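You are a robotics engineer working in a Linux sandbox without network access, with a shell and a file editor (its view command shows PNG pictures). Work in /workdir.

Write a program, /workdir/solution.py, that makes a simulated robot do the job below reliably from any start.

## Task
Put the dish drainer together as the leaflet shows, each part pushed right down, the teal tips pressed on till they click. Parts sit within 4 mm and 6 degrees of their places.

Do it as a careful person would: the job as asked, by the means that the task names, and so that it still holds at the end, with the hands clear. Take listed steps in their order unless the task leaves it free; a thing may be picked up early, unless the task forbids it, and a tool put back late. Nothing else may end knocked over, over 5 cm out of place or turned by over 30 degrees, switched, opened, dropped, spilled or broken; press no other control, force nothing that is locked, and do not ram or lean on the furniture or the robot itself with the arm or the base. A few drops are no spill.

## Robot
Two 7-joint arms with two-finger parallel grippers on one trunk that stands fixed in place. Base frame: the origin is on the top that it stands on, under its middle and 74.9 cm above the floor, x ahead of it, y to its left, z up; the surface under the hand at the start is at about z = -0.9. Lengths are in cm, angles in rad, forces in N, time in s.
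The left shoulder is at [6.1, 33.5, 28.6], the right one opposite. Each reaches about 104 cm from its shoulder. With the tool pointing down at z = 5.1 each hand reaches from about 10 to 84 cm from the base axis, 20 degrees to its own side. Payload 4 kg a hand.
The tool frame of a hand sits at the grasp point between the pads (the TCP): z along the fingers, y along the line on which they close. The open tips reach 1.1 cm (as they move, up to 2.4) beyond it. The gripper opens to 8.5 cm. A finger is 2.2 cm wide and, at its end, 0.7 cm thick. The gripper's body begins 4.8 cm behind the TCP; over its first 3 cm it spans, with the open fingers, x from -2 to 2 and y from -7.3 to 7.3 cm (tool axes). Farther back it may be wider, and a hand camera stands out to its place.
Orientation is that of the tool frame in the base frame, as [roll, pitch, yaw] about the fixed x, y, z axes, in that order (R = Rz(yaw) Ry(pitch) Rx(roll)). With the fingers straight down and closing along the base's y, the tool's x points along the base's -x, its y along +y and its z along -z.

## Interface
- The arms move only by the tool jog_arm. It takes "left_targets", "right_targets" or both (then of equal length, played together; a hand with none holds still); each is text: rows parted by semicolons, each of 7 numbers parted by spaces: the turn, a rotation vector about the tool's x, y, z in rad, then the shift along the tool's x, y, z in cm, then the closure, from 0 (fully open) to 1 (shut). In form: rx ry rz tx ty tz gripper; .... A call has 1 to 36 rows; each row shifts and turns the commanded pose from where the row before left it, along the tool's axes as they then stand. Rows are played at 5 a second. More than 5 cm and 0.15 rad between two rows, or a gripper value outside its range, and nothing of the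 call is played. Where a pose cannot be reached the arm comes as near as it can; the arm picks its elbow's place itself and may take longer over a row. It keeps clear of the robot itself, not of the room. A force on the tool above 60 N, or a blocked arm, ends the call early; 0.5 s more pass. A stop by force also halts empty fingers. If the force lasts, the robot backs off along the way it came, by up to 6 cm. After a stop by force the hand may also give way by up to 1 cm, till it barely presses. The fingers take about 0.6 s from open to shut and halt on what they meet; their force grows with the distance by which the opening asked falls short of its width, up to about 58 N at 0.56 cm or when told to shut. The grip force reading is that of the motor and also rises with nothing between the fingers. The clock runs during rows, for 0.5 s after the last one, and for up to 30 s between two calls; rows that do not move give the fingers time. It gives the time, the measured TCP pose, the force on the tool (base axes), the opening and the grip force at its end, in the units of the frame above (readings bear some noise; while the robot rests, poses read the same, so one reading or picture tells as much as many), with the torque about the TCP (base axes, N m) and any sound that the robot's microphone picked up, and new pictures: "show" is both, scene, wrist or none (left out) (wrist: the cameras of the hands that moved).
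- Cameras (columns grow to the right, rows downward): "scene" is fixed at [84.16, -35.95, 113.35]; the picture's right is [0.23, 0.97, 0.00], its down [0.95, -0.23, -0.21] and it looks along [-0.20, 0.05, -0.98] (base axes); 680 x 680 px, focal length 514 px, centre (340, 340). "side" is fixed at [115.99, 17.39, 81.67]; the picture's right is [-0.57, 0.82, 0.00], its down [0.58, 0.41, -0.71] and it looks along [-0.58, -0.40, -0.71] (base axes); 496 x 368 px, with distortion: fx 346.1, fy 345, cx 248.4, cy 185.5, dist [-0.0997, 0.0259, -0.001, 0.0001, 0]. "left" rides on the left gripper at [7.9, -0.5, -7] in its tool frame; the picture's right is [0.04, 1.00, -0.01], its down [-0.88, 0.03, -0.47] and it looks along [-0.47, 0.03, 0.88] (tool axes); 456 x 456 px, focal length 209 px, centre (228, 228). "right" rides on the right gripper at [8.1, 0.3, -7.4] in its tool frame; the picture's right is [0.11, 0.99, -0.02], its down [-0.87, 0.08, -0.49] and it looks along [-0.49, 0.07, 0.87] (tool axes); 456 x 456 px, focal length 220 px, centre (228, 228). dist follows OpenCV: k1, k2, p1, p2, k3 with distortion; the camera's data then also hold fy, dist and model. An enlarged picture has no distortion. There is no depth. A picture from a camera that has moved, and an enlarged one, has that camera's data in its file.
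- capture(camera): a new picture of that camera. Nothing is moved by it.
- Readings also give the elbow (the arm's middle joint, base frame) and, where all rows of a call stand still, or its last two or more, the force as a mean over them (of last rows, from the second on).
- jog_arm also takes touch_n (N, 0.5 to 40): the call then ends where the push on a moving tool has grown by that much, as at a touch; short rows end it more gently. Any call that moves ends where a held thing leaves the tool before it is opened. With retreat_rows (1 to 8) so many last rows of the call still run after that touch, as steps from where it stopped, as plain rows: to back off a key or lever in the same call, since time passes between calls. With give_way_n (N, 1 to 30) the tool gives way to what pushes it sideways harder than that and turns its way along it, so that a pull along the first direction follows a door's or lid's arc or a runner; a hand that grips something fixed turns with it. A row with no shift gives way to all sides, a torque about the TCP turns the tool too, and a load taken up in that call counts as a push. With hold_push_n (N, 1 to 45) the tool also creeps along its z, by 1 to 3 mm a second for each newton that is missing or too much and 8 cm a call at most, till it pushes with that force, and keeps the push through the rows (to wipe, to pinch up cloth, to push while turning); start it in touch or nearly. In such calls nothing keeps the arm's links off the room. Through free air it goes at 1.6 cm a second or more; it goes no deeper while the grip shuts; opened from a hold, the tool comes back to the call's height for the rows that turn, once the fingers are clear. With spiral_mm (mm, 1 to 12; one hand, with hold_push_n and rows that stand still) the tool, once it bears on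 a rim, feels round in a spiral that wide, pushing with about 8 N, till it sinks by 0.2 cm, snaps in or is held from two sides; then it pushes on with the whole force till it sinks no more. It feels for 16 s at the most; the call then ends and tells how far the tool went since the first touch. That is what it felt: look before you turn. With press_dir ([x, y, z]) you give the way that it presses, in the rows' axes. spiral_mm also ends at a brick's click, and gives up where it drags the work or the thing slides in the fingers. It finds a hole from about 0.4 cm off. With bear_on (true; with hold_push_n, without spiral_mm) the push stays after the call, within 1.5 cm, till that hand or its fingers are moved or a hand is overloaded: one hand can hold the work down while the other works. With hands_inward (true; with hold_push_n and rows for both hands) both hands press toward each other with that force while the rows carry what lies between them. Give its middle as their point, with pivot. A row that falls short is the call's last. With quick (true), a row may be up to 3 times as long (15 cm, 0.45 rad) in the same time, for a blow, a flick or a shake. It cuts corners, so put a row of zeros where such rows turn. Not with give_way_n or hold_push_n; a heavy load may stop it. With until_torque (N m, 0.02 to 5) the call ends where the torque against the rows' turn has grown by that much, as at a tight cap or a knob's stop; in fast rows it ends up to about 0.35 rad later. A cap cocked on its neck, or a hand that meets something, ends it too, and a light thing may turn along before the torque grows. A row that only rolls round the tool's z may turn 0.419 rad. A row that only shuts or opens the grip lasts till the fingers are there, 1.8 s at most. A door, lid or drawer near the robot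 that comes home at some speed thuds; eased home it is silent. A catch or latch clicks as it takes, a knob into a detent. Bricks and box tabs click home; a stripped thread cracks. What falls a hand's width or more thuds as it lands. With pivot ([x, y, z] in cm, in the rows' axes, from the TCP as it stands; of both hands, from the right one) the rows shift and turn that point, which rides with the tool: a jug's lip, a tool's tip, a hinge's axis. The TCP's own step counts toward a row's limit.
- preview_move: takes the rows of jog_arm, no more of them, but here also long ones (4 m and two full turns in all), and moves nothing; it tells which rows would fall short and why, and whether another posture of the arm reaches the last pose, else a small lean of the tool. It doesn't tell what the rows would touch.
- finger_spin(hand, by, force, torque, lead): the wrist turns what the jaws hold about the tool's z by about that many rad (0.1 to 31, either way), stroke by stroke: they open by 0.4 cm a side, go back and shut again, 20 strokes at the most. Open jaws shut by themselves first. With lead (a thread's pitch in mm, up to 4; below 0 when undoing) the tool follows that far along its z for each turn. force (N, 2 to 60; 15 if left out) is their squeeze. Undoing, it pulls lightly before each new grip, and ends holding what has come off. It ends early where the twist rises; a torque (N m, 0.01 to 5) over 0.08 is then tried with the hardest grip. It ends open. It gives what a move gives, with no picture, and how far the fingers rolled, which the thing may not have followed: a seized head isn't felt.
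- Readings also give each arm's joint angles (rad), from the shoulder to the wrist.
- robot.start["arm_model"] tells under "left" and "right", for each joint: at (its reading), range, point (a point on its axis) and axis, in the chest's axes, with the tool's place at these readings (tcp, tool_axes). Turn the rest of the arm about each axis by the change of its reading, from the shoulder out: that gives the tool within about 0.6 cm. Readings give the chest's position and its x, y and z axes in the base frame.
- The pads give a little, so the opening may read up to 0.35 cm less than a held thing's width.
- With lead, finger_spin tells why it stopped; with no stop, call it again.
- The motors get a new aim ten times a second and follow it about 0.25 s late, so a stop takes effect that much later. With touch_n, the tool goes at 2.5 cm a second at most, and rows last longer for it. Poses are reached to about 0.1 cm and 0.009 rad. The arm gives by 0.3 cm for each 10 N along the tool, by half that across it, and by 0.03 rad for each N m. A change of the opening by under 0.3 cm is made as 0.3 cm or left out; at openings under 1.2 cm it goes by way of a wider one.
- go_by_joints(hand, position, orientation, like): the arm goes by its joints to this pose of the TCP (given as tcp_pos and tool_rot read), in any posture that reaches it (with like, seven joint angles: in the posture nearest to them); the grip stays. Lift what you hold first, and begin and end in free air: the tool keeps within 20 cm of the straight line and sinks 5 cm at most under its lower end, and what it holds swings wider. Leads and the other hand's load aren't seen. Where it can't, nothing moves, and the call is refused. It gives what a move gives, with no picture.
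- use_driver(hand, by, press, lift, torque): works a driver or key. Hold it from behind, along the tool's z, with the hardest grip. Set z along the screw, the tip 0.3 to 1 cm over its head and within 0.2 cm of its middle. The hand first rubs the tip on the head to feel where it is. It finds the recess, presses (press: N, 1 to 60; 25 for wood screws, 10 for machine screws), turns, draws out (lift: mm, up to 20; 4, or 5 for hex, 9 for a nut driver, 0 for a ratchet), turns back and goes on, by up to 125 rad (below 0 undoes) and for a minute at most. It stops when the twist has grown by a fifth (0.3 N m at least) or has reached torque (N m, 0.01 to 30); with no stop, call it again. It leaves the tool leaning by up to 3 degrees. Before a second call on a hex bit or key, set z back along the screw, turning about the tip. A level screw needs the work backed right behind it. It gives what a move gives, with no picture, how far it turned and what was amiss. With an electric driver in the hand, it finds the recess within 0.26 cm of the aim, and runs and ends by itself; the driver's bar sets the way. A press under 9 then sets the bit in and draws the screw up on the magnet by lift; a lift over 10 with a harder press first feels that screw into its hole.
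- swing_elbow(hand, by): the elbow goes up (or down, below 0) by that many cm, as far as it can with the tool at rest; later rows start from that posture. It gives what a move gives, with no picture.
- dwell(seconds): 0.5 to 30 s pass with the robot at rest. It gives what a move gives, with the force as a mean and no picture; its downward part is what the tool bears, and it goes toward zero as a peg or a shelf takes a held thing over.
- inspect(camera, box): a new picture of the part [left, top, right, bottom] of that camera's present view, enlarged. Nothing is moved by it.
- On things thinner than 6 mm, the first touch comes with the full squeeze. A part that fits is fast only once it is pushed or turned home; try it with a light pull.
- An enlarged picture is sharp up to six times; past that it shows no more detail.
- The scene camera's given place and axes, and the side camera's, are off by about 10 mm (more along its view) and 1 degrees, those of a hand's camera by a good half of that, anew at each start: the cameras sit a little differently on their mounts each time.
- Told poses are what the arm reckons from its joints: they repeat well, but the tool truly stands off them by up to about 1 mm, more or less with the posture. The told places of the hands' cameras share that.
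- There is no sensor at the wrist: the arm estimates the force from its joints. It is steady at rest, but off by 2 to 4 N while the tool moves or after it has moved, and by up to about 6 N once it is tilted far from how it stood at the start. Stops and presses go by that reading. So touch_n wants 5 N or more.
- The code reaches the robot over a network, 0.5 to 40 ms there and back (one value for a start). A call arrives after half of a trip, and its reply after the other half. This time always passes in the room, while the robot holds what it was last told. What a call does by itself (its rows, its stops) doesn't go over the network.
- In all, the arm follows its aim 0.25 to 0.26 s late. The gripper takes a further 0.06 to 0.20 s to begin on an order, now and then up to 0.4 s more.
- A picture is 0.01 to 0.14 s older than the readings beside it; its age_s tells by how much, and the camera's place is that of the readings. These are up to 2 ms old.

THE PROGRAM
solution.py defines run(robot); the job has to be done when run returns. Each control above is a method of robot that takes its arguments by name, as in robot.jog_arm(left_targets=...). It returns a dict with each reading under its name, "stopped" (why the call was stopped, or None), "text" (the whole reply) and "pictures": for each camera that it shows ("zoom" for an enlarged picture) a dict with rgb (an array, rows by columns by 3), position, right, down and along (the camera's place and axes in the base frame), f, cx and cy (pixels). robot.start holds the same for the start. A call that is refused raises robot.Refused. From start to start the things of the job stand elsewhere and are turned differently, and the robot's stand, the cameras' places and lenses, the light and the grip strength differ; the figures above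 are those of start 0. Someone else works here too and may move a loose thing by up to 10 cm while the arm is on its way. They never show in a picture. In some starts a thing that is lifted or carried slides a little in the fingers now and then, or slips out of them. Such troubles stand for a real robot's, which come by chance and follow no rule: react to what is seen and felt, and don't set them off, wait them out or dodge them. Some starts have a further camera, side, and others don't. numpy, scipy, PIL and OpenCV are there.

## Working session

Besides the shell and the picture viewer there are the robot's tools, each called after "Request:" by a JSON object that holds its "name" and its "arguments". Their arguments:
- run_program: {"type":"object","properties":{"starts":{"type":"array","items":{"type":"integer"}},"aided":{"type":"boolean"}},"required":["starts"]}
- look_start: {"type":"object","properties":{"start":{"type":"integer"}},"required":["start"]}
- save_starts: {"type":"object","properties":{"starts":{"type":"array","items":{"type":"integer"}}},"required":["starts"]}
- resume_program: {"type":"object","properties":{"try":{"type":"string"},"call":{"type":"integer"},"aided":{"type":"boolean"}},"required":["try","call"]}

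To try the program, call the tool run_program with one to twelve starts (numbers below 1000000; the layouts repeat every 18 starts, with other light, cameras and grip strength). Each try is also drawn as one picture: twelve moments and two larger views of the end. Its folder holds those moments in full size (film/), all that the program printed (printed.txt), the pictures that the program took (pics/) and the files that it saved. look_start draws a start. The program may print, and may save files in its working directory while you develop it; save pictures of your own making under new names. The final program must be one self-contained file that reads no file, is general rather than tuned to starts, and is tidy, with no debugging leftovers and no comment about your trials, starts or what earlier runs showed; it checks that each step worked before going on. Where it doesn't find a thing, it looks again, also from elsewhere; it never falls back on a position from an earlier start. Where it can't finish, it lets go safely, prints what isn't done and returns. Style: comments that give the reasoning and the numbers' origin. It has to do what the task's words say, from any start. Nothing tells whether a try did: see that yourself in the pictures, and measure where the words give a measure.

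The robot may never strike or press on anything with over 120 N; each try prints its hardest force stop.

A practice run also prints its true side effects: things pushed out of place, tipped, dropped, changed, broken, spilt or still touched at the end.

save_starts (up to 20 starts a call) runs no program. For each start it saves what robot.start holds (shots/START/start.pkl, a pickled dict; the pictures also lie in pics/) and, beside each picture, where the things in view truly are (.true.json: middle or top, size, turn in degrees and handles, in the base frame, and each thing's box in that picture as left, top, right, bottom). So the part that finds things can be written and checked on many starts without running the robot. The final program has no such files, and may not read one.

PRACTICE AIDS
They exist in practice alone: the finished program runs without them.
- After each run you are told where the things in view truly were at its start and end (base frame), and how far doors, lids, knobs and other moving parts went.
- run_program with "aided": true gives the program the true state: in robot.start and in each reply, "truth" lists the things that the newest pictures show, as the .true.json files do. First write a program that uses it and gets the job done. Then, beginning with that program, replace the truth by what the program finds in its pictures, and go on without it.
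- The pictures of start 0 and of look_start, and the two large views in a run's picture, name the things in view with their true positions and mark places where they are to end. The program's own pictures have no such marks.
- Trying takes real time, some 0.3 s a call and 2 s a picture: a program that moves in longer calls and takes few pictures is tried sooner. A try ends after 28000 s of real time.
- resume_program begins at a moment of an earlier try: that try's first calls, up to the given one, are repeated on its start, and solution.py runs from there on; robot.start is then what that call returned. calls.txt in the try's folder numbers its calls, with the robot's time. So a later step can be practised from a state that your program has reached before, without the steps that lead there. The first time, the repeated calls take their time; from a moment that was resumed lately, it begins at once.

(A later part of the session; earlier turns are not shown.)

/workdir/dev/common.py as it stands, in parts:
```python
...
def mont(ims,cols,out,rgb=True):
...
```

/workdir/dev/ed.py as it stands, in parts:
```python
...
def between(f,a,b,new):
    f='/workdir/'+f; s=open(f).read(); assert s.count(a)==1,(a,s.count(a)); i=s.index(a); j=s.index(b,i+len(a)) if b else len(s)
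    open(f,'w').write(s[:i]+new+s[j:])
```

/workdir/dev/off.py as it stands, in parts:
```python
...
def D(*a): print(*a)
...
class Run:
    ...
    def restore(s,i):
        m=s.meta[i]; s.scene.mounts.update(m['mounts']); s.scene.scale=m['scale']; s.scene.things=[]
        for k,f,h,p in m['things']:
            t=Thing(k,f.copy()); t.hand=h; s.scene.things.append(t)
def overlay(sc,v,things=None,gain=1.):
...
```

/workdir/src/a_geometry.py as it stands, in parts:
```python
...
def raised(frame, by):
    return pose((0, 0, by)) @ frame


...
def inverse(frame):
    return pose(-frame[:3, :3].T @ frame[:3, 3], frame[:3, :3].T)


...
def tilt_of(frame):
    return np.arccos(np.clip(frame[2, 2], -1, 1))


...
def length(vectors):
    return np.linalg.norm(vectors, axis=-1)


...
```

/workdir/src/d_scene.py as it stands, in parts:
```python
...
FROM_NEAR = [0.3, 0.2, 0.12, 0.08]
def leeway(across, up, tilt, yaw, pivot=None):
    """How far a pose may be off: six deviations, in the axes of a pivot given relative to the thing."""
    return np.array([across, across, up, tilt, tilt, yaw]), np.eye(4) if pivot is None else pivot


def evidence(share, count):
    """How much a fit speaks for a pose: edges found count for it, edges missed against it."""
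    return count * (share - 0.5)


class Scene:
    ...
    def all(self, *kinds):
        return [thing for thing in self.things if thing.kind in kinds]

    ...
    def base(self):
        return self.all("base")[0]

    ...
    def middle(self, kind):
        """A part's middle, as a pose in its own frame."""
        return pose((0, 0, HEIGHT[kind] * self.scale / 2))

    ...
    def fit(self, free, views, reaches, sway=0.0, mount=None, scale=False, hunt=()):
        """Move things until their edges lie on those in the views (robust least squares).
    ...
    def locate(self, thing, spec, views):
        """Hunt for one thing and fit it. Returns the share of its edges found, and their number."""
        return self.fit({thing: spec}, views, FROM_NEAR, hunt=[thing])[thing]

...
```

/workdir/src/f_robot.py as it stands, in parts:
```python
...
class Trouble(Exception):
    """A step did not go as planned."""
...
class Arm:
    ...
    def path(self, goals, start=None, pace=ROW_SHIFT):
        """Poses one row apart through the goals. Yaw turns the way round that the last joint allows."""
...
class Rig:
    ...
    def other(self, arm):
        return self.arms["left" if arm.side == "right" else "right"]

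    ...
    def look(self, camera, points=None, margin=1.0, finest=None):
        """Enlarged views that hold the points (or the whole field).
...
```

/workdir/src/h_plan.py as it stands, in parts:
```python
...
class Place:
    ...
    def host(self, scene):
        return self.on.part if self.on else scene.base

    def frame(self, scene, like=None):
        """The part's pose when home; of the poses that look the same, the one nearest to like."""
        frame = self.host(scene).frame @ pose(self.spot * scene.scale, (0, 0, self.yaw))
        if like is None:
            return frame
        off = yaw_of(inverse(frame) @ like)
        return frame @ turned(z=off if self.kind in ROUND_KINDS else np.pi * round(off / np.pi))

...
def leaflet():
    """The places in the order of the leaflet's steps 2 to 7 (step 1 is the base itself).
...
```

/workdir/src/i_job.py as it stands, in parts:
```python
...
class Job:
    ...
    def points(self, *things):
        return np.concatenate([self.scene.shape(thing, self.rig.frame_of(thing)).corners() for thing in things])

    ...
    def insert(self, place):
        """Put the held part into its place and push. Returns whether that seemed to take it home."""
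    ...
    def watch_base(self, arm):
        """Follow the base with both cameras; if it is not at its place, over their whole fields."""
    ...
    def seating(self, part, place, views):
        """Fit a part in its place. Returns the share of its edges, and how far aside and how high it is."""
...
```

```bash
cd /workdir && cat src/h_plan.py; cat dev/hooks.py dev/build.sh dev/show.sh dev/sum.py dev/off.py dev/ed.py dev/t3.py
```

```text
# --------------------------------------------------------------------------
# Planning: where the parts go, how to hold them, and from where to watch.
# --------------------------------------------------------------------------

class Place:
    """Where a part belongs: on the base, or on the part in another place. It goes in by depth."""

    def __init__(self, kind, spot, yaw, depth, on=None):
        self.kind, self.spot, self.yaw, self.depth, self.on = kind, np.array(spot), yaw, depth, on
        self.part, self.tamped = None, False

    def host(self, scene):
        return self.on.part if self.on else scene.base

    def frame(self, scene, like=None):
        """The part's pose when home; of the poses that look the same, the one nearest to like."""
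        frame = self.host(scene).frame @ pose(self.spot * scene.scale, (0, 0, self.yaw))
        if like is None:
            return frame
        off = yaw_of(inverse(frame) @ like)
        return frame @ turned(z=off if self.kind in ROUND_KINDS else np.pi * round(off / np.pi))

    def holds(self, scene, frame):
        """Whether a part at this pose is in this place or on its mouth."""
        off = inverse(self.frame(scene, frame)) @ frame
        return length(off[:2, 3]) < 0.5 and -0.5 < off[2, 3] < self.depth * scene.scale + 0.3 and length(turn_of(off)) < 0.2


def leaflet():
    """The places in the order of the leaflet's steps 2 to 7 (step 1 is the base itself).

    The hoops are fitted from the holder's end outward, which leaves one side of each free.
    """
    hoops = [Place("low hoop" if i >= 3 else "tall hoop", (HOOP_XS[i], HOOP_Y, FLOOR), np.pi / 2, 1.6)
             for i in (5, 4, 3, 2, 1, 0)]
    holder = Place("holder", (SEAT_X, SEAT_Y, FLOOR), 0, 1.16)
    divider = Place("divider", (0, 0, HOLDER_FLOOR), 0, 7.53, holder)
    pegs = [Place("peg", (x, PEG_Y, FLOOR), 0, 1.8) for x in PEG_XS]
    tips = [Place("tip", (0, 0, PEG_SHOULDER), 0, 0.85, peg) for peg in pegs]
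    return [*hoops, holder, divider, *pegs, *tips]


LET_GO = 0.4    # by how much the fingers open to let go; the hoops leave room for little more
PAD = 1.1       # half a finger's width

# tool is in the part's frame; contact is the pinched point in the tool frame.
Grasp = collections.namedtuple("Grasp", "cost tool contact width")
# pick is the tool's pose in the part's frame, put its pose in the goal's frame.
Plan = collections.namedtuple("Plan", "cost part arm grasp opening pick put goal")

# Points that roughly enclose the wrist, the camera and the fingers, in the tool frame.
HAND_CLOUD = np.array([*itertools.product((-4, 4), (-4, 4), range(-35, -6, 7)),
                       *itertools.product((9.5,), (-2, 2), (-7, -13)), *itertools.product((-PAD, PAD), (-2, 2), (2.4,))])


def has_fallen(frame):
    return tilt_of(frame) > 0.3


def pinches(kind):
    """Where a part is pinched, and where else once it has fallen: point, yaw of the hand, width, cost."""
    top, across = HEIGHT[kind], np.pi / 2
    if "hoop" in kind:      # by the bar, or by a leg
        return ([((x, 0, top - WIRE), 0, 2 * WIRE, 0.4 * abs(x)) for x in (0, -0.8, 0.8, -1.6, 1.6)],
                [((x, 0, top - 2.5 - down), yaw, 2 * WIRE, 1 + 0.4 * down) for x in (-HOOP_SPAN, HOOP_SPAN)
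                 for yaw in (0, across) for down in np.arange(0, top - 3, 1.2)])
    if kind == "holder":    # right across, or by an end wall
        return ([((0, y, 7.3), across, 5.6, 0.3 * abs(y)) for y in (0, -1.5, 1.5, -3, 3)]
                + [((0, y, 7.3), 0, 0.28, 3) for y in (-4.36, 4.36)],
                [((0, y, z), across, 5.6, 1) for y in (-3, 0, 3) for z in (1.3, 4.25)]
                + [((x, y, 7.7), 0, 0.28, 3) for x in (-1, 0, 1) for y in (-4.36, 4.36)])
    if kind == "divider":   # by the faces of its tab, or by its edges or other faces
        return ([((0, 0, 9.7), 0, 0.4, 0)],
                [((0, 0, 9.8), across, 2.74, 0.5)] + [((0, 0, z), across, 4.9, 1) for z in (1.5, 4, 6.5)]
                + [((x, 0, z), 0, 0.4, 1) for x, z in ((0, 1), (-1.5, 4), (1.5, 4))])
    if kind == "peg":
        return [((0, 0, 7.4), 0, 1.2, 0)], [((0, 0, z), 0, 1.2, 0.3 * (7.4 - z)) for z in np.arange(7.4, 0, -1.3)]
    return [((0, 0, 0.9), 0, 1.7, 0)], [((0, 0, 0.7), 0, 1.7, 0)]


# How far the finger tips go past the pinched point; the deeper, the more a part can slide and still be held.
DEPTHS = {"low hoop": (1.7, 1.0, 0.5), "tall hoop": (1.7, 1.0, 0.5), "holder": (1.5, 0.4),
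          "divider": (1.4, 0.5), "peg": (1.3, 0.6), "tip": (0.6, 0.3, 0.1)}
LYING_HEIGHT = {"low hoop": WIRE, "tall hoop": WIRE, "holder": 0.9, "divider": 0.2, "peg": 0.6, "tip": 0.85}


def grasps(kind, scale, fallen):
    """All ways to hold a part, from every side."""
    usual, other = pinches(kind)
    # Each pinch with: where on the pad (aside, deep), and a roll; a round bar can be taken aslant.
    holds = [(*pinch, 0, depth, 0.4 * rank, roll) for pinch in usual for rank, depth in enumerate(DEPTHS[kind])
             for roll in (np.arange(-2 - 6 * fallen, 3 + 6 * fallen) * 0.15 if "hoop" in kind else [0])]
    if fallen:
        # The floor lets the finger tips only just past a lying part, and a leaning pad only with its corner.
        low = max(LYING_HEIGHT[kind] * scale - 0.2, 0)
        inset = low / np.sqrt(2)
        holds += [(*pinch, *spot, 0) for pinch in other
                  for spot in ((0, 1.2, 0), (0, low, 0.5), (PAD - inset, inset, 1), (inset - PAD, inset, 1))]
    found = []
    for point, yaw, width, cost, aside, depth, risk, roll in holds:
        contact = np.array([aside, 0, finger_reach(width * scale) - depth])
        for lean in np.arange(-20, 20) * np.pi / 20:
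            if fallen or abs(lean) < 0.8:
                tool = pointing_down(np.array(point) * scale, yaw, roll=roll) @ turned(y=lean) @ pose(-contact)
                found.append(Grasp(cost + risk, tool, contact, width * scale))
    return found


def slant(tools):
    """A cost for leaning the hand, and more for tipping the line on which it closes."""
    lean, roll = np.arccos(np.clip(-tools[..., 2, 2], -1, 1)), np.arcsin(np.clip(tools[..., 2, 1], -1, 1))
    return lean + 1.5 * lean ** 2 + abs(roll)


class Room:
    """What is in a hand's way round a part that is, or is to be, at some pose."""

    def __init__(self, scene, part, frame):
        self.scene, self.foot = scene, scene.shape(part, frame).corners()[:, 2].min()
        others = [thing for thing in scene.things if thing is not part and not thing.hand]
        flats = [thing for thing in others if thing.kind in FLAT_KINDS]
        self.ground, self.low = Shape.joined([scene.shape(thing) for thing in flats]), scene.balls(flats, 0.8)
        bars = scene.balls([thing for thing in others if "hoop" in thing.kind], 0.8)
        # The hand comes from above, so it cannot get under a bar.
        self.parts = np.r_[scene.balls([thing for thing in others if thing not in flats], 0.8), bars - [0, 0, 3, 0]]
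        count = 24 if part.kind in ROUND_KINDS else 2
        self.twins = np.array([frame @ turned(z=2 * np.pi * i / count) for i in range(count)])

    def tools(self, grasp):
        """The poses for a grasp in which the hand leans by 57 degrees at most, with the fingers over the table."""
        tools = self.twins @ grasp.tool
        lowest = tools[:, 2, 3] - abs(tools[:, 2, :3]) @ [PAD, grasp.width / 2 + 1, finger_reach(grasp.width)]
        return tools[(tools[:, 2, 2] < -0.54) & (lowest > self.scene.table)]

    def crowding(self, hand, tool, wanted):
        """A cost for how near the hand comes to other parts (wanted cm is ample) and to the ground."""
        def gap(balls):
            local = apply(inverse(tool), balls[:, :3])
            near = (abs(local[:, :2]) < np.minimum([4, 8] - local[:, 2:], 12)).all(1) & (local[:, 2] < 3.5)
            return (hand.distance(local[near]) - balls[near, 3]).min(initial=9)

        corners = apply(tool, hand.corners())
        to_ground = min(self.ground.distance(corners[corners[:, 2] < self.scene.table + 4]).min(initial=9),
                        corners[:, 2].min() - self.scene.table)
        to_parts = gap(self.parts) if to_ground > 0.08 else 0
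        if to_parts < 0.1 or (to_ground := min(to_ground, gap(self.low))) < 0.08:
            return np.inf
        return 6 * max(0, 1 - to_parts / wanted) ** 2 + 3 * max(0, 1 - to_ground / 0.3) ** 2


class Planner:
    def __init__(self, rig):
        self.rig, self.scene = rig, rig.scene
        self.shunned = []   # tool poses at which taking a part has failed

    def lifted(self, tool, load=None):
        """The tool pose at the height where the hand and a part in it just clear everything."""
        scene = self.scene
        points = apply(tool, np.r_[HAND_CLOUD, scene.shape(load).corners()] if load else HAND_CLOUD)
        skyline = np.maximum(scene.table + OVER_KIT * scene.scale, scene.leaflet_top(points))
        return raised(tool, (skyline - points[:, 2]).max())

    def strain(self, arm, tool, foot):
        """A cost for how hard a pose, and the lift from it, are on the arm, and for risking the leaflet."""
        top = raised(tool, self.scene.table + OVER_KIT * self.scene.scale - foot)
        if not arm.reaches(raised(tool, 2.5)) or arm.stretch(top) > ARM_REACH + 1.5:   # the lift may slant a little
            return np.inf
        cloud = apply(tool, HAND_CLOUD)
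        failures = sum(length((apply(other, HAND_CLOUD) - cloud)[-4:]).max() < 0.8 for other in self.shunned)
        return (slant(tool) + 0.1 * arm.twist(tool) ** 2 + 0.012 * max(0, arm.stretch(top) - 66) ** 2 + 3 * failures
                + 1.5 * np.clip(self.scene.leaflet_top(cloud) - cloud[:, 2] - 2, 0, 7).max())

    def best_pose(self, arm, room, grasp, hands, wanted, budget, yaw=None):
        """The cheapest (cost, tool pose, opening) for a grasp in a room, among (opening, its cost, shape)."""
        best = (budget, None, None)
        tools = [(self.strain(arm, tool, room.foot) + (0 if yaw is None else wrap(yaw_of(tool) - yaw) ** 2), tool)
                 for tool in room.tools(grasp)]
        for opening, cost, hand in hands:
            for strain, tool in sorted(tools, key=lambda entry: entry[0]):
                if cost + strain < best[0]:
                    best = min(best, (cost + strain + room.crowding(hand, tool, wanted), tool, opening),
                               key=lambda entry: entry[0])
        return best

    def plan(self, parts, goal, budget=16.0, ways=None):
        """The cheapest way to take one of the parts to a goal pose, or None."""
        scene, best = self.scene, None
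        hand = functools.cache(scene.hand)
        for part in parts:
            here, there = Room(scene, part, part.frame), Room(scene, part, goal)
            own = scene.shape(part, np.eye(4)).skin(0.5)
            options = [(grasp.cost + sum(slant(room.tools(grasp)).min(initial=np.inf) for room in (here, there)), grasp)
                       for grasp in ways or grasps(part.kind, scene.scale, has_fallen(part.frame))]
            for (least, grasp), arm in itertools.product(sorted(options, key=lambda option: option[0]),
                                                         self.rig.arms.values()):
                if least >= budget:
                    break
                local = apply(inverse(grasp.tool), own[:, :3])
                hands = [(opening, risk, hand(arm.side, opening)) for gap, risk in ((0.8, 0), (0.5, 0.5), (0.3, 2))
                         for opening in [min(grasp.width + 2 * gap, WIDE)]
                         if (hand(arm.side, opening).distance(local) - own[:, 3]).min() > 0.2]
                # Reaching across to the other arm's side crowds the arm that is to watch.
                cost = grasp.cost + 0.5 * (length(part.frame[:3, 3] - arm.shoulder)
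                                           > length(part.frame[:3, 3] - self.rig.other(arm).shoulder))
                first, pick, opening = self.best_pose(arm, here, grasp, hands, 1.0, budget - cost)
                if pick is None:
                    continue
                # The fingers hide a tip, unless the gap between them faces the watching camera.
                yaw = np.sign(arm.shoulder[1]) if part.kind == "tip" and not has_fallen(part.frame) else None
                parting = [(grasp.width + LET_GO, 0, hand(arm.side, grasp.width + LET_GO))]
                second, put, _ = self.best_pose(arm, there, grasp, parting, 0.2, budget - cost - first, yaw)
                if put is not None:
                    budget = cost + first + second
                    best = Plan(budget, part, arm, grasp, opening, inverse(part.frame) @ pick, inverse(goal) @ put, goal)
        return best

    def relay(self, part, goal, spot):
        """A plan to put a part on a free spot, so that it can be taken from there to the goal."""
        scene, best = self.scene, None
        quarters = {"holder": (0, 1), "tip": (0, 1)}.get(part.kind, (1,))    # the others do not stand by themselves
        stops = []
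        for quarter, yaw in itertools.product(quarters, np.arange(8) * np.pi / 4):
            stop = self.resting(part, spot, turned(z=yaw) @ turned(x=quarter * np.pi / 2))
            before, part.frame = part.frame, stop
            onward = self.plan([part], goal, 12)
            part.frame = before
            stops += [(onward.cost, stop)] if onward else []
        budget = 24.0
        for onward, stop in sorted(stops, key=lambda entry: entry[0]):
            if plan := self.plan([part], stop, min(budget - onward, 16)):
                best, budget = plan, plan.cost + onward - 0.5
        # Failing that, it is set down as it is; it is freer there, and may topple into a better pose.
        for yaw in np.arange(4) * np.pi / 2:
            if not best and length(part.frame[:3, 3] - spot) > 12:
                best = self.plan([part], self.resting(part, spot, turned(z=yaw) @ part.frame))
        return best

    def resting(self, part, spot, turn):
        """The pose in which a part, turned so, has its middle over a spot and just touches it."""
        frame = pose(spot, turn[:3, :3]) @ inverse(self.scene.middle(part.kind))
        balls = self.scene.shape(part, frame).skin(0.4)
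        return raised(frame, spot[2] - (balls[:, 2] - balls[:, 3]).min())

    def lookout(self, arm, part, frame, tools):
        """A pose from which this arm's camera best watches the other arm work.

        The other hand passes through the tool poses and at the last has the part at frame.
        Its own camera sees the part from one side only; the second view should add the rest.
        """
        scene, worker = self.scene, self.rig.other(arm)
        shape, target = scene.shape(part, frame), frame[:3, 3]
        cover = [scene.shape(t) for t in scene.things if t is not part] + [scene.hand(worker.side, 1.2).at(tools[-1])]
        swept = np.concatenate([worker.skeleton(joints) for joints in worker.postures(worker.path(tools))[::-3]])

        def information(eye):
            slope = Edges(shape, cover, eye, 0.15 if part.kind == "tip" else 0.3).slope(frame) / [1, 1, 1, 5, 5, 5]
            return slope.T @ slope

        known = information(apply(tools[-1], scene.brackets[worker.side][:3, 3])) + 0.2 * np.eye(6)
        options = [(0, arm.aim)] * self.rig.sees(arm.side, target)
        for azimuth, distance in itertools.product(np.sign(arm.shoulder[1]) * np.arange(0.5, 2.7, 0.21), (28, 38, 50)):
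            eye = np.append(target[:2] + distance * np.array([np.cos(azimuth), np.sin(azimuth)]), 38)
            tool = arm.looking_at(target, eye, arm.bearing(eye) + np.clip(wrap(azimuth - arm.bearing(eye)), -1, 1))
            tool[2, 3] = OVER_LEAFLET
            if arm.reaches(tool) and length(tool[:2, 3] - arm.shoulder[:2]) > 25 and tool[0, 3] > 15:
                options.append((0.3 + 0.005 * distance, tool))
        options = [(cost + np.log(np.linalg.inv(known + information(apply(tool, scene.brackets[arm.side][:3, 3])))
                                  .diagonal()[:5].sum()), tool) for cost, tool in options]
        for _, tool in sorted(options, key=lambda option: option[0]):
            joints = arm.postures(arm.path([tool]))[-1]
            if tool[2, 3] > OVER_LEAFLET - 3 and length(arm.skeleton(joints)[:, None] - swept).min() > 17:
                return tool
        return Survey.home(arm)


# ---- DEV HOOKS
import pickle, time, os
np.set_printoptions(precision=3,suppress=True,linewidth=200)
_views=[]; _calls=[]; _t0=time.time(); _rig=[]
_out=open('dev.txt','w')
def D(*a):
    print('%6.1f'%(_rig[0].state['t'] if _rig else 0),'#%d'%len(_calls),*a,file=_out,flush=True)
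_look=Rig.look
def _look2(self,camera,*a,**k):
    vs=_look(self,camera,*a,**k)
    for i,v in enumerate(vs):
        v.n=len(_views)
        _views.append(dict(camera=camera,tools=v.tools,robot=vars(v.robot),station=v.station,t=self.state['t'],call=len(_calls)-len(vs)+i+1,mounts=dict(self.scene.mounts),scale=self.scene.scale,
            things=[(t.kind,t.frame.copy(),t.hand,t.place is not None) for t in self.scene.things],truth=self.state.get('truth')))
    return vs
Rig.look=_look2
_call=Rig.call
def _call2(self,name,**k):
    if not _rig: _rig.append(self)
    t=time.time(); r=_call(self,name,**k)
    _calls.append((name,k,{a:b for a,b in r.items() if a not in('pictures',)},time.time()-t))
    ex={a:b for a,b in r.items() if a not in self.robot.start and a not in('taken','truth') and 'mean force' not in a and 'joints allow' not in a and 'stopped in' not in a and a!='stops so far'}
    if name!='inspect' and (r['stopped'] or ex): D('   >',name,{a:b for a,b in k.items() if 'targets' not in a},(r['stopped'] or '')[:90].replace('the force on the tool changed by as much as was asked','touch'),ex)
    return r
Rig.call=_call2
_run=run
def run(robot):
    try: _run(robot)
    finally:
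        pickle.dump((_views,_calls),open('log.pkl','wb'))
        D('real %.0f s; calls %.0f s of which pictures %.0f s (%d)'%(time.time()-_t0,sum(c[3] for c in _calls),sum(c[3] for c in _calls if c[0]=='inspect'),len(_views)))
# drop practice: only when aided
_rng=np.random.default_rng(); _drop={}
_carry=Job.carry
def _carry2(self,arm,tool):
    if _drop.pop('now',0):
        self.lift(arm)
        path=[arm.within_reach(self.planner.lifted(s,self.load(arm))) for s in arm.path([raised(tool,(arm.aim-tool)[2,3])],pace=3)]
        k=int(_rng.uniform(0,.85)*len(path))
        if k: arm.move(*path[:k],pace=3.5)
        arm.move(*path[k:k+2],pace=2,opening=self.held.grasp.width+1.5); arm.move(rest=3); arm.grip(0)
        raise Trouble('practice drop')
    _carry(self,arm,tool)
Job.carry=_carry2
_fill=Job.fill
def _fill2(self,place):
    if 'truth' not in self.rig.robot.start: return _fill(self,place)
    if place.part or place.on and not place.on.part or getattr(place,'tried',0): return
    place.tried=1; _drop['now']=_rng.uniform()<DROP_P.get(place.kind,1)
    try: _fill(self,place)
    except Trouble as t:
        D('FAILED',t)
        if self.holding(): self.put_aside()
Job.fill=_fill2
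_recount=Survey.recount
def _recount2(self,spot):
    _recount(self,spot)
    if 'truth' in self.rig.robot.start:
        T=self.rig.call('capture',camera='scene').get('truth') or []
        D('  TRUTH',[(t['name'],t['centre'],t['tilt'],t['yaw']) for t in (T['things'] if isinstance(T,dict) else T) if t.get('tilt',0)>6])
        for k in KIT:
            if self.missing(k): D('LOST',k); KIT[k]-=self.missing(k)
Survey.recount=_recount2
_choose=Job.choose
def _choose2(self,place,parts):
    if 'truth' in self.rig.robot.start and (not parts or getattr(place,'none',0)>=2): self.doubt=None; raise Trouble('skipped')
    try: return _choose(self,place,parts)
    except Trouble: place.none=getattr(place,'none',0)+1; raise
Job.choose=_choose2
_over=Job.look_over
Job.look_over=lambda self: _over(self) if all(p.part for p in self.places) else None
DROP_P={}
#!/bin/bash
# build.sh [extra main]  -> solution.py with dev hooks ; build.sh final -> clean
cd /workdir
if [ "$1" = final ]; then cat src/[0a-z]_*.py | grep -v '^\s*D(' > solution.py
else cat src/[0a-z]_*.py $1 dev/hooks.py > solution.py; fi
python3 -c "import ast;ast.parse(open('solution.py').read())"
#!/bin/bash
grep -v -e ' guess' -e confirm -e 'touch; the c' -e 'hand): touch' -e released -e "{'stops so far': [0-9]*}$" /workdir/runs/$1/dev.txt | sed 's/np.float64//g; s/  */ /g; s/\[ /[/g; s/ \]/]/g; s/\b0\./\./g' | cut -c1-${2:-220}
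import sys,re,glob
for d in sorted(sum([glob.glob('/workdir/runs/'+a) for a in sys.argv[1:]],[])):
    odd=[];cur='-';pre=[];si=[];C=[];F={};n=0
    for l in open(d+'/dev.txt'):
        w=l.split()
        if len(w)<3: continue
        if w[2]=='===' and w[3]=='PLAN': cur=w[4];n+=1
        elif w[2]=='pre-grasp': pre.append((float(w[3]),cur))
        elif w[2]=='sight': si.append((float(re.findall(r' ([\d.]+)/\d+',l)[-1]),cur))
        elif w[2]=='push': F[cur]=max(F.get(cur,0),int(w[3]))
        elif w[2]=='CHECK':
            v=[float(x) for x in re.findall(r'\[(.*?)\]',l)[0].split()]; C.append((float(w[3]),(v[0]**2+v[1]**2)**.5,v[2],float(re.findall(r'tilt ([\d.]+)',l)[0])))
        elif w[2] in('TROUBLE','SLID','DROPPED','BASE','RETRY','gone?','RELAY','FINAL','FOUND','DOUBTFUL','===','LOST','FAILED') or w[2]=='>' and 'touch' not in l.split('}',1)[1] and 'snap' not in l: odd.append(re.sub(r'(\.\d\d)\d+',r'\1',re.sub(r'\s+',' ',l.replace('np.float64','').replace('array','')))[:120]+'(%s)'%cur)
    C=C or [(0,0,0,0)]
    print(d.split('/')[-1],'plans',n,'pre',min(pre+[(9,)]),'sight',min(si+[(9,)]),'F',{k:f for k,f in F.items() if f>20},
      'check>=%.2f lat<=%.2f z %.2f..%.2f tilt<=%.3f'%(min(c[0] for c in C),max(c[1] for c in C),min(c[2] for c in C),max(c[2] for c in C),max(c[3] for c in C)),'|',l.strip()[:23])
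    for o in odd[:int(__import__('os').environ.get('N',14))]: print('   ',o)
from common import *
import time,sys
for _f in sorted(glob.glob('/workdir/src/[a-z]_*.py')): exec(compile(open(_f).read(),_f,'exec'))
np.set_printoptions(precision=3,suppress=True,linewidth=200,legacy='1.25')
def D(*a): print(*a)
NAMES={'drainer base':'base','tall black hoop':'tall hoop','low teal hoop':'low hoop','cutlery holder':'holder','black peg':'peg','teal tip':'tip','black divider':'divider'}
def true_things(T):
    return [Thing(NAMES[t['name']],pose(t['centre'][:2]+[t['foot_top_z'][0]],(0,0,np.radians(t['yaw']+90*('hoop' in t['name']))))) for t in T if t['name'] in NAMES]
class Run:
    def __init__(s,d):
        s.d=d=glob.glob('/workdir/runs/'+d)[0]; s.meta,s.calls=pickle.load(open(d+'/log.pkl','rb'))
        s.files=sorted(glob.glob(d+'/pics/*_zoom.png'),key=lambda f:int(os.path.basename(f).split('_')[0])); s.start=int(d.split('start')[1].split('_')[0])
        s.scene=Scene()
        L=[i for i in starts() if i%18==s.start%18][0]; s.T=sorted(truth(L),key=lambda t:t['name']!='drainer base')
    def view(s,i):
        m=s.meta[i]; v=View(loadpic(s.files[i]),m['camera'],s.scene.mounts,m['tools'],Shape(**m['robot'])); v.station=m['station']; v.n=i; return v
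    def views(s,c0,c1): return [s.view(i) for i,m in enumerate(s.meta) if c0<=m['call']<=c1]
    def restore(s,i):
        m=s.meta[i]; s.scene.mounts.update(m['mounts']); s.scene.scale=m['scale']; s.scene.things=[]
        for k,f,h,p in m['things']:
            t=Thing(k,f.copy()); t.hand=h; s.scene.things.append(t)
def overlay(sc,v,things=None,gain=1.):
    im=np.clip(v.rgb*gain,0,255).astype(np.uint8)
    for t in sc.things if things is None else things:
        e=sc.edges(t,v)
        if len(e):
            o,c=e.measure(.15)
            for p,oo,cc in zip(v.project(e.place),o,c): cv2.circle(im,(int(p[0]*16),int(p[1]*16)),10,(0,255,0) if cc>.4 and abs(oo)<max(.06,.8*v.pixel_at(e.place)) else (255,0,0),-1,cv2.LINE_AA,4)
    cv2.putText(im,f'{v.n} {v.camera}',(3,14),0,.5,(255,255,0),1)
    return cv2.resize(im,(456,456*im.shape[0]//im.shape[1]),interpolation=cv2.INTER_AREA)
def sub(f,*pairs):
    f='/workdir/'+f; s=open(f).read()
    for a,b in pairs:
        assert s.count(a)==1,(f,a,s.count(a)); s=s.replace(a,b)
    open(f,'w').write(s)
def between(f,a,b,new):
    f='/workdir/'+f; s=open(f).read(); assert s.count(a)==1,(a,s.count(a)); i=s.index(a); j=s.index(b,i+len(a)) if b else len(s)
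    open(f,'w').write(s[:i]+new+s[j:])
# replay the searches of runs
from off import *
import off,re
class FR: pass
def searches(r):
    for l in open(r.d+'/dev.txt'):
        if ' SEARCH ' in l:
            m=re.search(r'\[(.*)\] (\d+) (\d+)',l); yield np.array(eval(m[1])+(0,)),int(m[2]),int(m[3])
def setup(r,mid,i,n):
    r.restore(i); sc=r.scene
    for t,m in zip(sc.things,r.meta[i]['things']): t.place=m[3] or None
    rig=FR(); rig.scene=sc; return Survey(rig),[r.view(k) for k in range(i,i+n)][::-1]
if __name__=='__main__':
  log=[]; off.D=lambda *a: log.append(a)
  for name in sys.argv[1:]:
    r=Run(name); t0=time.time(); log.clear()
    for k,(mid,i,n) in enumerate(list(searches(r))[:2]):
        S,vs=setup(r,mid,i,n); S.review(vs,mid,15); print([v.shift[:3,3].round(2) for v in vs[::4]])
        S.find_parts(vs,Planes(vs,mid,21),[q for q in KIT if ('hoop' in q)==k])
        if k==0: mont([overlay(r.scene,v) for v in vs[::2][:8]],4,'/tmp/m.png')
    print(name,[(l[1][:4],l[2]) for l in log if l[0] in('  confirm','   fallen') and l[2]>.45],'%.0fs'%(time.time()-t0))
```

```bash
cd /workdir && cat dev/t7.py dev/t10.py dev/common.py; ls runs; grep -c CHECK runs/013*/dev.txt; bash dev/show.sh 013_start5 170 | grep -e CHECK -e SLID -e FINAL -e TAMP
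```

```text
# replay the in-hand fits of runs, from the true grip and from slid ones
from off import *
import off
off.D=lambda *a:None
def sights(r):
    ix=[i for i,m in enumerate(r.meta[:-1]) if any(h for _,_,h,_ in m['things'])]
    for i in ix:
        h=[h for _,_,h,_ in r.meta[i]['things'] if h][0]; a,b=r.meta[i],r.meta[i+1]
        if a['camera']==h and b['camera']!=h and b['call']==a['call']+1: yield i
def setup(r,i):
    r.restore(i); sc=r.scene; part=[t for t in sc.things if t.hand][0]; views=[r.view(i),r.view(i+1)]
    for t,m in zip(sc.things,r.meta[i]['things']): t.place=m[3] or None
    w=sc.frame_in(part,views[0])
    host=sc.base if part.kind not in('tip','divider') else min(sc.all('peg' if part.kind=='tip' else 'holder'),key=lambda t:length((t.frame-w)[:2,3]))
    return sc,part,host,views
def infree(sc,part,host):
    play=np.array([0.2,0.03,0.2,0.03 if 'hoop' in part.kind else .01,.06,.005])
    return {host: leeway(0.2, 0.05, 0.02, 0.02), sc.base: leeway(0.3, 0.05, 1e-4, 0.01), part:(play,inverse(part.frame)@pose((0,0,1.5)))}
if __name__=='__main__':
  for name in sys.argv[1:]:
    r=Run(name); out={}; t0=time.time()
    for i in sights(r):
        sc,part,host,views=setup(r,i)
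        res=sc.fit(infree(sc,part,host),views,[.4]+FROM_NEAR,sway=.1,hunt=[part]); f=part.frame; w=[]
        for d in((1,0,0),(-1,0,0),(0,0,1),(0,0,-1)):
            part.frame=pose(d)@f; w.append(sc.match(part,views)[0])
        out.setdefault(part.kind,[]).append((res[part][0],res[host][0],res[sc.base][0],max(w)))
    print(name,'; '.join('%s %s'%(k[:4],'/'.join('%.2f'%x for x in (*np.min(v,0)[:3],np.max(v,0)[3]))) for k,v in out.items()).replace('0.','.'),'%.0fs'%(time.time()-t0))
from t7 import *
rng=np.random.default_rng(0)
for name in sys.argv[1:]:
    r=Run(name); out=[]; t0=time.time()
    for i in list(sights(r))[1::2]:
        sc,part,host,views=setup(r,i); C=pose((0,0,1.5))
        res=sc.fit(infree(sc,part,host),views,[.4]+FROM_NEAR,sway=.1,hunt=[part]); true=part.frame
        sc,part,host,views=setup(r,i); a=rng.uniform(0,6.3)
        grip=part.frame=C@pose((1.2*np.cos(a),0,1.2*np.sin(a)),(0,rng.uniform(-.2,.2),0))@inverse(C)@true
        res=sc.fit(infree(sc,part,host),views,[.4]+FROM_NEAR,sway=.1,hunt=[part]); s0,c0=res[part]
        fits=[(c0*(s0-.5)+2,part.frame)]
        for x,z,th in itertools.product((-.9,0,.9),(-.9,0,.9),(-.15,.15)):
            part.frame=C@pose((x,0,z),(0,th,0))@inverse(C)@grip
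            spec=np.array([.35,.03,.35,.03,.1,.005]),inverse(part.frame)@C
            s,c=sc.fit({part:spec},views,[.2],hunt=[part])[part]; fits.append((c*(s-.5),part.frame))
        part.frame=max(fits,key=lambda f:f[0])[1]
        s,c=sc.fit(infree(sc,part,host),views,FROM_NEAR,sway=.1)[part]
        out.append('%s %.2f>%.2f/%.2f'%(part.kind[:3],s0,s,length((part.frame-true)[:3,3])))
    print(name,' '.join(out).replace('0.','.'),'%.0fs'%(time.time()-t0))
import json,pickle,numpy as np,glob,os,cv2
def starts(): return sorted(int(x) for x in os.listdir('/workdir/shots'))
def load(i): return pickle.load(open(f'/workdir/shots/{i}/start.pkl','rb'))
def truth(i):
    th={}
    for f in glob.glob(f'/workdir/shots/{i}/pics/*.true.json'):
        for t in json.load(open(f))['things']:
            th[(t['name'],tuple(t['centre']))]=t
    return list(th.values())
def loadpic(f):
    f=f.replace('.png','')
    p=json.load(open(f+'.json'))
    for k in ('position','right','down','along','dist'):
        if k in p: p[k]=np.array(p[k],float)
    p['rgb']=cv2.imread(f+'.png')[:,:,::-1].copy()
    return p
def mont(ims,cols,out,rgb=True):
    h=max(i.shape[0] for i in ims); w=max(i.shape[1] for i in ims)
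    L=[]
    for i in ims:
        if i.ndim==2: i=np.dstack([i]*3)
        c=np.zeros((h,w,3),np.uint8); c[:i.shape[0],:i.shape[1]]=i; L.append(c)
    while len(L)%cols: L.append(np.zeros_like(L[0]))
    m=np.vstack([np.hstack(L[i:i+cols]) for i in range(0,len(L),cols)])
    cv2.imwrite(out,m[:,:,::-1] if rgb else m)
002_start0
004_start1
005_start1
006_start1
007_start0
007_start26
008_start1
008_start10
009_start1
009_start10
010_start1
010_start10
011_start1
011_start3
012_start1
012_start3
012_start4
012_start5
013_start3
013_start5
runs/013_start3/dev.txt:32
runs/013_start5/dev.txt:38
 200.9 #177 CHECK .95 309 [.063 -.003 -.002] tilt .014 low hoop base [46.155 -3.753 -.699]
 236.2 #209 CHECK .93 267 [.047 .038 -.019] tilt .006 low hoop base [46.22 -3.797 -.654]
 273.0 #241 CHECK .88 247 [.075 .02 -.059] tilt .007 low hoop base [46.207 -3.761 -.697]
 290.9 #259 SLID ((.96), 300) 141.0 142.0
 306.5 #273 CHECK .97 332 [.089 .06 -.009] tilt .006 tall hoop base [46.17 -3.799 -.728]
 321.7 #288 SLID ((.942652329749104), 279) 126.5 129.5
 340.9 #305 CHECK .94 296 [.043 -.007 -.037] tilt .005 tall hoop base [46.207 -3.785 -.73]
 355.1 #319 SLID ((.9492753623188406), 276) 127.0 129.0
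 374.3 #336 CHECK .93 272 [.054 -.002 -.044] tilt .010 tall hoop base [46.229 -3.789 -.715]
 408.6 #357 SLID ((.8502994011976048), 501) 178.50000000000003 189.99999999999997
 425.6 #371 CHECK 1.00 656 [-.005 .064 -.071] tilt .003 holder base [46.228 -3.67 -.701]
 444.3 #389 SLID ((.8151658767772512), 211) 69.5 71.5
 463.2 #403 CHECK .56 170 [-.062 .041 .119] tilt .014 divider base [46.235 -3.733 -.667]
 487.8 #420 SLID ((.954954954954955), 111) 53.5 54.00000000000001
 506.5 #437 CHECK .97 197 [-.018 -.023 -.029] tilt .007 peg base [46.242 -3.652 -.845]
 521.1 #452 SLID ((.9724770642201835), 109) 54.50000000000001 55.5
 541.5 #471 CHECK .94 179 [-.039 -.034 -.041] tilt .007 peg base [46.217 -3.658 -.786]
 558.9 #489 SLID ((.9142857142857143), 105) 46.5 47.00000000000001
 572.7 #502 CHECK .94 163 [. -.075 -.143] tilt .009 peg base [46.131 -3.647 -.742]
 603.8 #534 CHECK .94 170 [-.032 -.005 -.065] tilt .005 peg base [46.134 -3.628 -.769]
 640.0 #568 CHECK .92 158 [.073 -.01 -.011] tilt .052 tip base [46.235 -3.683 -.748]
 676.6 #602 CHECK .93 155 [.141 -.027 .347] tilt .053 tip base [46.194 -3.695 -.728]
 676.6 #602 === TAMP 13 tip right
 695.2 #611 CHECK .98 169 [-.024 -.18 .322] tilt .047 tip base [46.144 -3.795 -.789]
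 712.2 #626 CHECK .65 169 [.108 .147 .329] tilt .021 tip base [46.175 -3.773 -.811]
 761.1 #663 CHECK .97 173 [.028 -.079 .308] tilt .025 tip base [46.15 -3.679 -.792]
 761.1 #663 === TAMP 14 tip right
 779.3 #672 CHECK .97 168 [-.156 -.081 .332] tilt .027 tip base [46.184 -3.758 -.719]
 796.1 #687 CHECK .96 168 [-.152 -.05 -.157] tilt .009 tip base [46.147 -3.785 -.847]
 845.0 #723 CHECK .98 174 [.015 -.078 .203] tilt .037 tip base [46.156 -3.672 -.804]
 845.0 #723 === TAMP 15 tip left
 846.6 #728 CHECK .97 173 [.009 -.063 .237] tilt .039 tip base [46.168 -3.643 -.75]
 860.5 #741 CHECK .98 173 [-.011 -.029 -.043] tilt .044 tip base [46.146 -3.648 -.78]
 885.1 #768 CHECK .99 331 [-.117 -.042 -.009] tilt .041 tip base [46.137 -3.702 -.758]
 885.1 #768 CHECK .98 358 [.169 -.011 -.159] tilt .006 tip base [46.138 -3.7 -.758]
 885.1 #768 CHECK .97 355 [.135 .103 -.125] tilt .015 tip base [46.14 -3.698 -.755]
 885.1 #768 CHECK .97 434 [-.081 -.029 -.009] tilt .041 tip base [46.137 -3.707 -.759]
 885.1 #768 CHECK .94 228 [-.045 .069 -.019] tilt .030 peg base [46.137 -3.705 -.761]
 885.1 #768 CHECK .93 236 [.148 -.097 .115] tilt .040 peg base [46.137 -3.704 -.76]
 885.1 #768 CHECK .99 278 [.16 -.132 .091] tilt .042 peg base [46.14 -3.698 -.759]
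 885.1 #768 CHECK .93 348 [-.003 .017 -.026] tilt .025 peg base [46.138 -3.706 -.761]
 885.1 #768 CHECK .53 449 [-.024 .024 .131] tilt .006 divider base [46.136 -3.699 -.75]
 885.1 #768 CHECK .95 2054 [.099 .045 -.012] tilt .010 holder base [46.137 -3.699 -.747]
 885.1 #768 CHECK .93 1080 [-.02 .025 -.002] tilt .009 tall hoop base [46.136 -3.706 -.759]
 885.1 #768 CHECK .89 1055 [-.025 .017 .006] tilt .005 tall hoop base [46.136 -3.705 -.761]
 885.1 #768 CHECK .90 1079 [.022 .033 .012] tilt .001 tall hoop base [46.136 -3.706 -.762]
 885.1 #768 CHECK .92 719 [.006 .022 -.007] tilt .012 low hoop base [46.14 -3.702 -.758]
 885.1 #768 CHECK .92 772 [-.012 .004 -.006] tilt .004 low hoop base [46.136 -3.703 -.757]
 885.1 #768 CHECK .95 808 [.002 -.023 .002] tilt .016 low hoop base [46.139 -3.705 -.757]
```

```bash
cd /workdir/dev && cat > t11.py <<'EOF'
# replay the seating checks
from off import *
import off,re
off.D=lambda *a:None
class FJ: pass
def checks(r):
    idx=None; seen={}
    for l in open(r.d+'/dev.txt'):
        w=l.split()
        if len(w)>4 and w[2]=='===': idx=int(w[4])
        if len(w)>3 and w[2]=='CHECK':
            c=int(w[1][1:]); seen.setdefault(c,[]).append((idx,l))
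    for c,ls in seen.items():
        last=[i for i,m in enumerate(r.meta) if m['call']==c][0]
        if len(ls)==1: yield ls[0][0],[last-1,last],ls[0][1]
        else:
            first=last
            while len({r.meta[k]['station'] for k in range(first-1,last+1)})<=5: first-=1
            for k,(_,l) in enumerate(ls): yield 15-k,list(range(first,last+1))[::-1],l
def setup(r,idx,ix):
    r.restore(ix[0]); sc=r.scene; P=leaflet()
    for p in P[:max(idx+1,sum(m[3] for m in r.meta[ix[0]]['things']))]:
        p.part=min(sc.all(p.kind),key=lambda t:length((t.frame-p.frame(sc))[:3,3])); p.part.place=p
        if p is not P[idx]: p.part.frame=p.frame(sc,p.part.frame)
    j=FJ(); j.scene=sc; return j,P[idx],[r.view(i) for i in ix]
if __name__=='__main__':
  for name in sys.argv[1:]:
    r=Run(name); t0=time.time()
    for idx,ix,l in checks(r):
        out=[]
        for low in (0,.5) if len(ix)==2 else (0,):
            j,p,vs=setup(r,idx,ix); p.spot=p.spot-[0,0,low]
            if len(ix)>2: j.scene.fit({j.scene.base: leeway(0.5, 0.02, 1e-4, 0.03)}, vs, FROM_NEAR, sway=0.1)
            s,h=Job.seating(j,p.part,p,vs); out.append('%.2f %+.2f'%(s,h-low))
        print(idx,p.kind[:4],len(ix),'old',l.split()[3],'%+.2f'%float(re.findall(r'\[(.*?)\]',l)[0].split()[2]),'new',' | '.join(out))
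    print('%.0fs'%(time.time()-t0))
EOF
python3 - <<'EOF'
from ed import *
between('src/i_job.py','    def seating(','    # ---- Putting a part down','''    def seating(self, part, place, views):
        """Try a part in its place at several heights. Returns the share of its edges, and how high it is."""
        scene, fits = self.scene, []
        scene.fit({place.host(scene): leeway(0.03, 0.02, 0.01, 0.02), scene.base: leeway(0.3, 0.05, 1e-4, 0.01)},
                  views, FROM_NEAR[1:], sway=0.1)
        for height in (0, 0.5, 1.1):
            part.frame = raised(place.frame(scene, part.frame), height)
            fits.append((*scene.locate(part, leeway(0.03, 0.15, 0.008, 0.008), views), part.frame))
        share, _, part.frame = max(fits, key=lambda fit: evidence(*fit[:2]))
        D("  CHECK %.2f" % share, _, (inverse(place.frame(scene, part.frame)) @ part.frame @ scene.middle(part.kind) - scene.middle(part.kind))[:3, 3], "tilt %.3f" % tilt_of(part.frame), part.kind, "base", scene.base.frame[:3, 3])
        return share, (part.frame - place.frame(scene))[2, 3]

    def check(self, part, place, allowed):
        """See that a part stands in its place, and count it as fitted if it is no higher than allowed."""
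        scene = self.scene
        high = np.clip((part.frame - place.frame(scene))[2, 3], 0, place.depth)
        self.watch_base(self.worker)
        part.frame = raised(place.frame(scene, part.frame), high)
        views = [view for arm in (self.worker, self.rig.other(self.worker))
                 for view in self.rig.look(arm.side, self.points(part), 3)]
        share, high = self.seating(part, place, views)
        if share < SEEN:
            self.doubt = part.frame[:3, 3]
            raise Trouble(f"the {part.kind} does not stand in its place")
        self.doubt = None
        if high < allowed:
            part.frame, part.place, place.part = place.frame(scene, part.frame), place, part

''')
EOF
(python3 t11.py 013_start5 > /tmp/a5.txt &  python3 t11.py 013_start3 > /tmp/a3.txt; wait; paste /tmp/a5.txt /tmp/a3.txt | sed 's/0\./\./g')
```

```text
0 low  2 old .95 -.00 new .94 -.00 | .94 -.01	0 low  2 old .94 -.01 new .94 -.01 | .94 -.03
1 low  2 old .93 -.02 new .94 -.02 | .94 -.02	1 low  2 old .92 +.04 new .92 +.05 | .92 +.03
2 low  2 old .88 -.06 new .88 -.05 | .88 -.06	2 low  2 old .79 +.03 new .81 +.03 | .81 +.01
3 tall 2 old .97 -.01 new .97 +.00 | .97 -.01	3 tall 2 old .90 -.00 new .89 +.00 | .89 -.02
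4 tall 2 old .94 -.04 new 1.00 -.02 | 1.00 -.03	4 tall 2 old .93 -.02 new .92 -.01 | .92 -.03
5 tall 2 old .93 -.04 new .97 -.03 | .98 -.04	5 tall 2 old .84 +.00 new .87 +.02 | .87 -.01
6 hold 2 old 1.00 -.07 new 1.00 -.07 | 1.00 -.08	6 hold 2 old .99 -.06 new 1.00 -.06 | 1.00 -.08
7 divi 2 old .56 +.12 new .43 +.12 | .43 +.11	7 divi 2 old .77 +.13 new .78 +.14 | .77 +.12
8 peg 2 old .97 -.03 new .96 -.04 | .96 -.04	8 peg 2 old .99 +.01 new .98 +.01 | .98 -.01
9 peg 2 old .94 -.04 new .94 -.05 | .94 -.05	9 peg 2 old .97 -.03 new .91 -.03 | .91 -.05
10 peg 2 old .94 -.14 new .94 -.11 | .96 -.19	10 peg 2 old 1.00 -.04 new .99 -.02 | .99 -.04
11 peg 2 old .94 -.07 new .93 -.06 | .93 -.07	11 peg 2 old .93 -.04 new .95 -.03 | .95 -.05
12 tip 2 old .92 -.01 new .95 -.05 | .95 -.06	12 tip 2 old .95 -.05 new .72 -.13 | .76 -.14
13 tip 2 old .93 +.35 new .93 +.35 | .93 +.34	13 tip 2 old .96 -.01 new .64 -.22 | .65 -.25
13 tip 2 old .98 +.32 new .98 +.34 | .98 +.33	14 tip 2 old .96 +.01 new .96 -.11 | .96 -.13
13 tip 2 old .65 +.33 new .97 -.08 | .97 -.09	15 tip 2 old .97 +.08 new .97 +.16 | .97 +.14
14 tip 2 old .97 +.31 new .97 +.36 | .97 +.35	15 tip 20 old .98 +.07 new .97 +.11
14 tip 2 old .97 +.33 new .98 +.37 | .98 +.37	14 tip 20 old .93 +.03 new .93 -.00
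14 tip 2 old .96 -.16 new .96 -.13 | .96 -.14	13 tip 20 old .95 -.08 new .95 -.02
15 tip 2 old .98 +.20 new .72 +.40 | .98 +.27	12 tip 20 old .92 -.12 new .92 -.04
15 tip 2 old .97 +.24 new .71 +.52 | .72 +.41	11 peg 20 old .84 +.02 new .82 +.50
15 tip 2 old .98 -.04 new .98 -.06 | .98 -.06	10 peg 20 old .89 -.06 new .87 +.50
15 tip 20 old .99 -.01 new .99 -.01	9 peg 20 old .78 +.05 new .82 +.45
14 tip 20 old .98 -.16 new .98 -.03	8 peg 20 old .96 +.07 new .90 +.50
13 tip 20 old .97 -.12 new .97 -.02	7 divi 20 old .69 +.18 new .71 +.25
12 tip 20 old .97 -.01 new .98 -.03	6 hold 20 old .96 -.05 new .94 -.03
11 peg 20 old .94 -.02 new .95 +.50	5 tall 20 old .92 -.00 new .93 +.01
10 peg 20 old .93 +.12 new .93 +.50	4 tall 20 old .87 -.02 new .89 -.01
9 peg 20 old .99 +.09 new .95 +.50	3 tall 20 old .89 -.02 new .87 +.01
8 peg 20 old .93 -.03 new .99 +.50	2 low  20 old .94 -.02 new .94 +.00
7 divi 20 old .53 +.13 new .57 +.14	1 low  20 old .97 -.00 new .97 +.02
6 hold 20 old .95 -.01 new .93 -.00	0 low  20 old .95 -.01 new .95 +.00
5 tall 20 old .93 -.00 new .92 +.01	162s
4 tall 20 old .89 +.01 new .89 +.02	
3 tall 20 old .90 +.01 new .90 +.02	
2 low  20 old .92 -.01 new .92 -.00	
1 low  20 old .92 -.01 new .92 +.00	
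0 low  20 old .95 +.00 new .94 +.01	
169s	
```

```bash
cd /workdir/dev && cat > /tmp/x.py <<'EOF'
import sys; sys.path.insert(0,'/workdir/dev')
from t11 import *
ims=[]
for name in ('013_start5','013_start3'):
    r=Run(name)
    for idx,ix,l in checks(r):
        if idx==7 and len(ix)==2:
            j,p,vs=setup(r,idx,ix); print(Job.seating(j,p.part,p,vs), j.scene.scale, [t for t in r.T if 'divider' in t['name'] or 'holder' in t['name']])
            ims+=[overlay(j.scene,v,[p.part],1.6) for v in vs]
        if idx==6 and len(ix)==2:
            j,p,vs=setup(r,7,ix); print('absent',Job.seating(j,p.part,p,vs))
mont(ims,4,'/tmp/m.png')
EOF
python3 /tmp/x.py | cut -c1-600
```

```text
absent (0.1484375, 0.2679671238875798)
(0.43312101910828027, 0.11968893083569299) 0.9861012830786495 [{'name': 'cutlery holder', 'centre': [53.5, 32.3, 3.9], 'size': [5.5, 8.9, 8.4], 'yaw': -94.0, 'tilt': 0, 'foot_top_z': [-0.3, 8.1], 'box': [320, 217, 400, 292]}, {'name': 'black divider', 'centre': [63.8, 30.5, 4.9], 'size': [4.9, 0.4, 10.5], 'yaw': 88.0, 'tilt': 3, 'foot_top_z': [-0.3, 10.2], 'box': [311, 297, 353, 338]}]
absent (0.2047244094488189, 0.03657867788765645)
(0.7758620689655172, 0.13836742222467602) 0.9608909788317597 [{'name': 'cutlery holder', 'centre': [53.7, 39.6, 4.4], 'size': [5.4, 8.7, 8.2], 'yaw': 137.0, 'tilt': 0, 'foot_top_z': [0.3, 8.5], 'box': [224, 202, 294, 277]}, {'name': 'black divider', 'centre': [63.2, 42.2, 5.5], 'size': [4.7, 0.4, 10.2], 'yaw': 103.0, 'tilt': 0, 'foot_top_z': [0.3, 10.6], 'box': [254, 272, 289, 311]}]
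```

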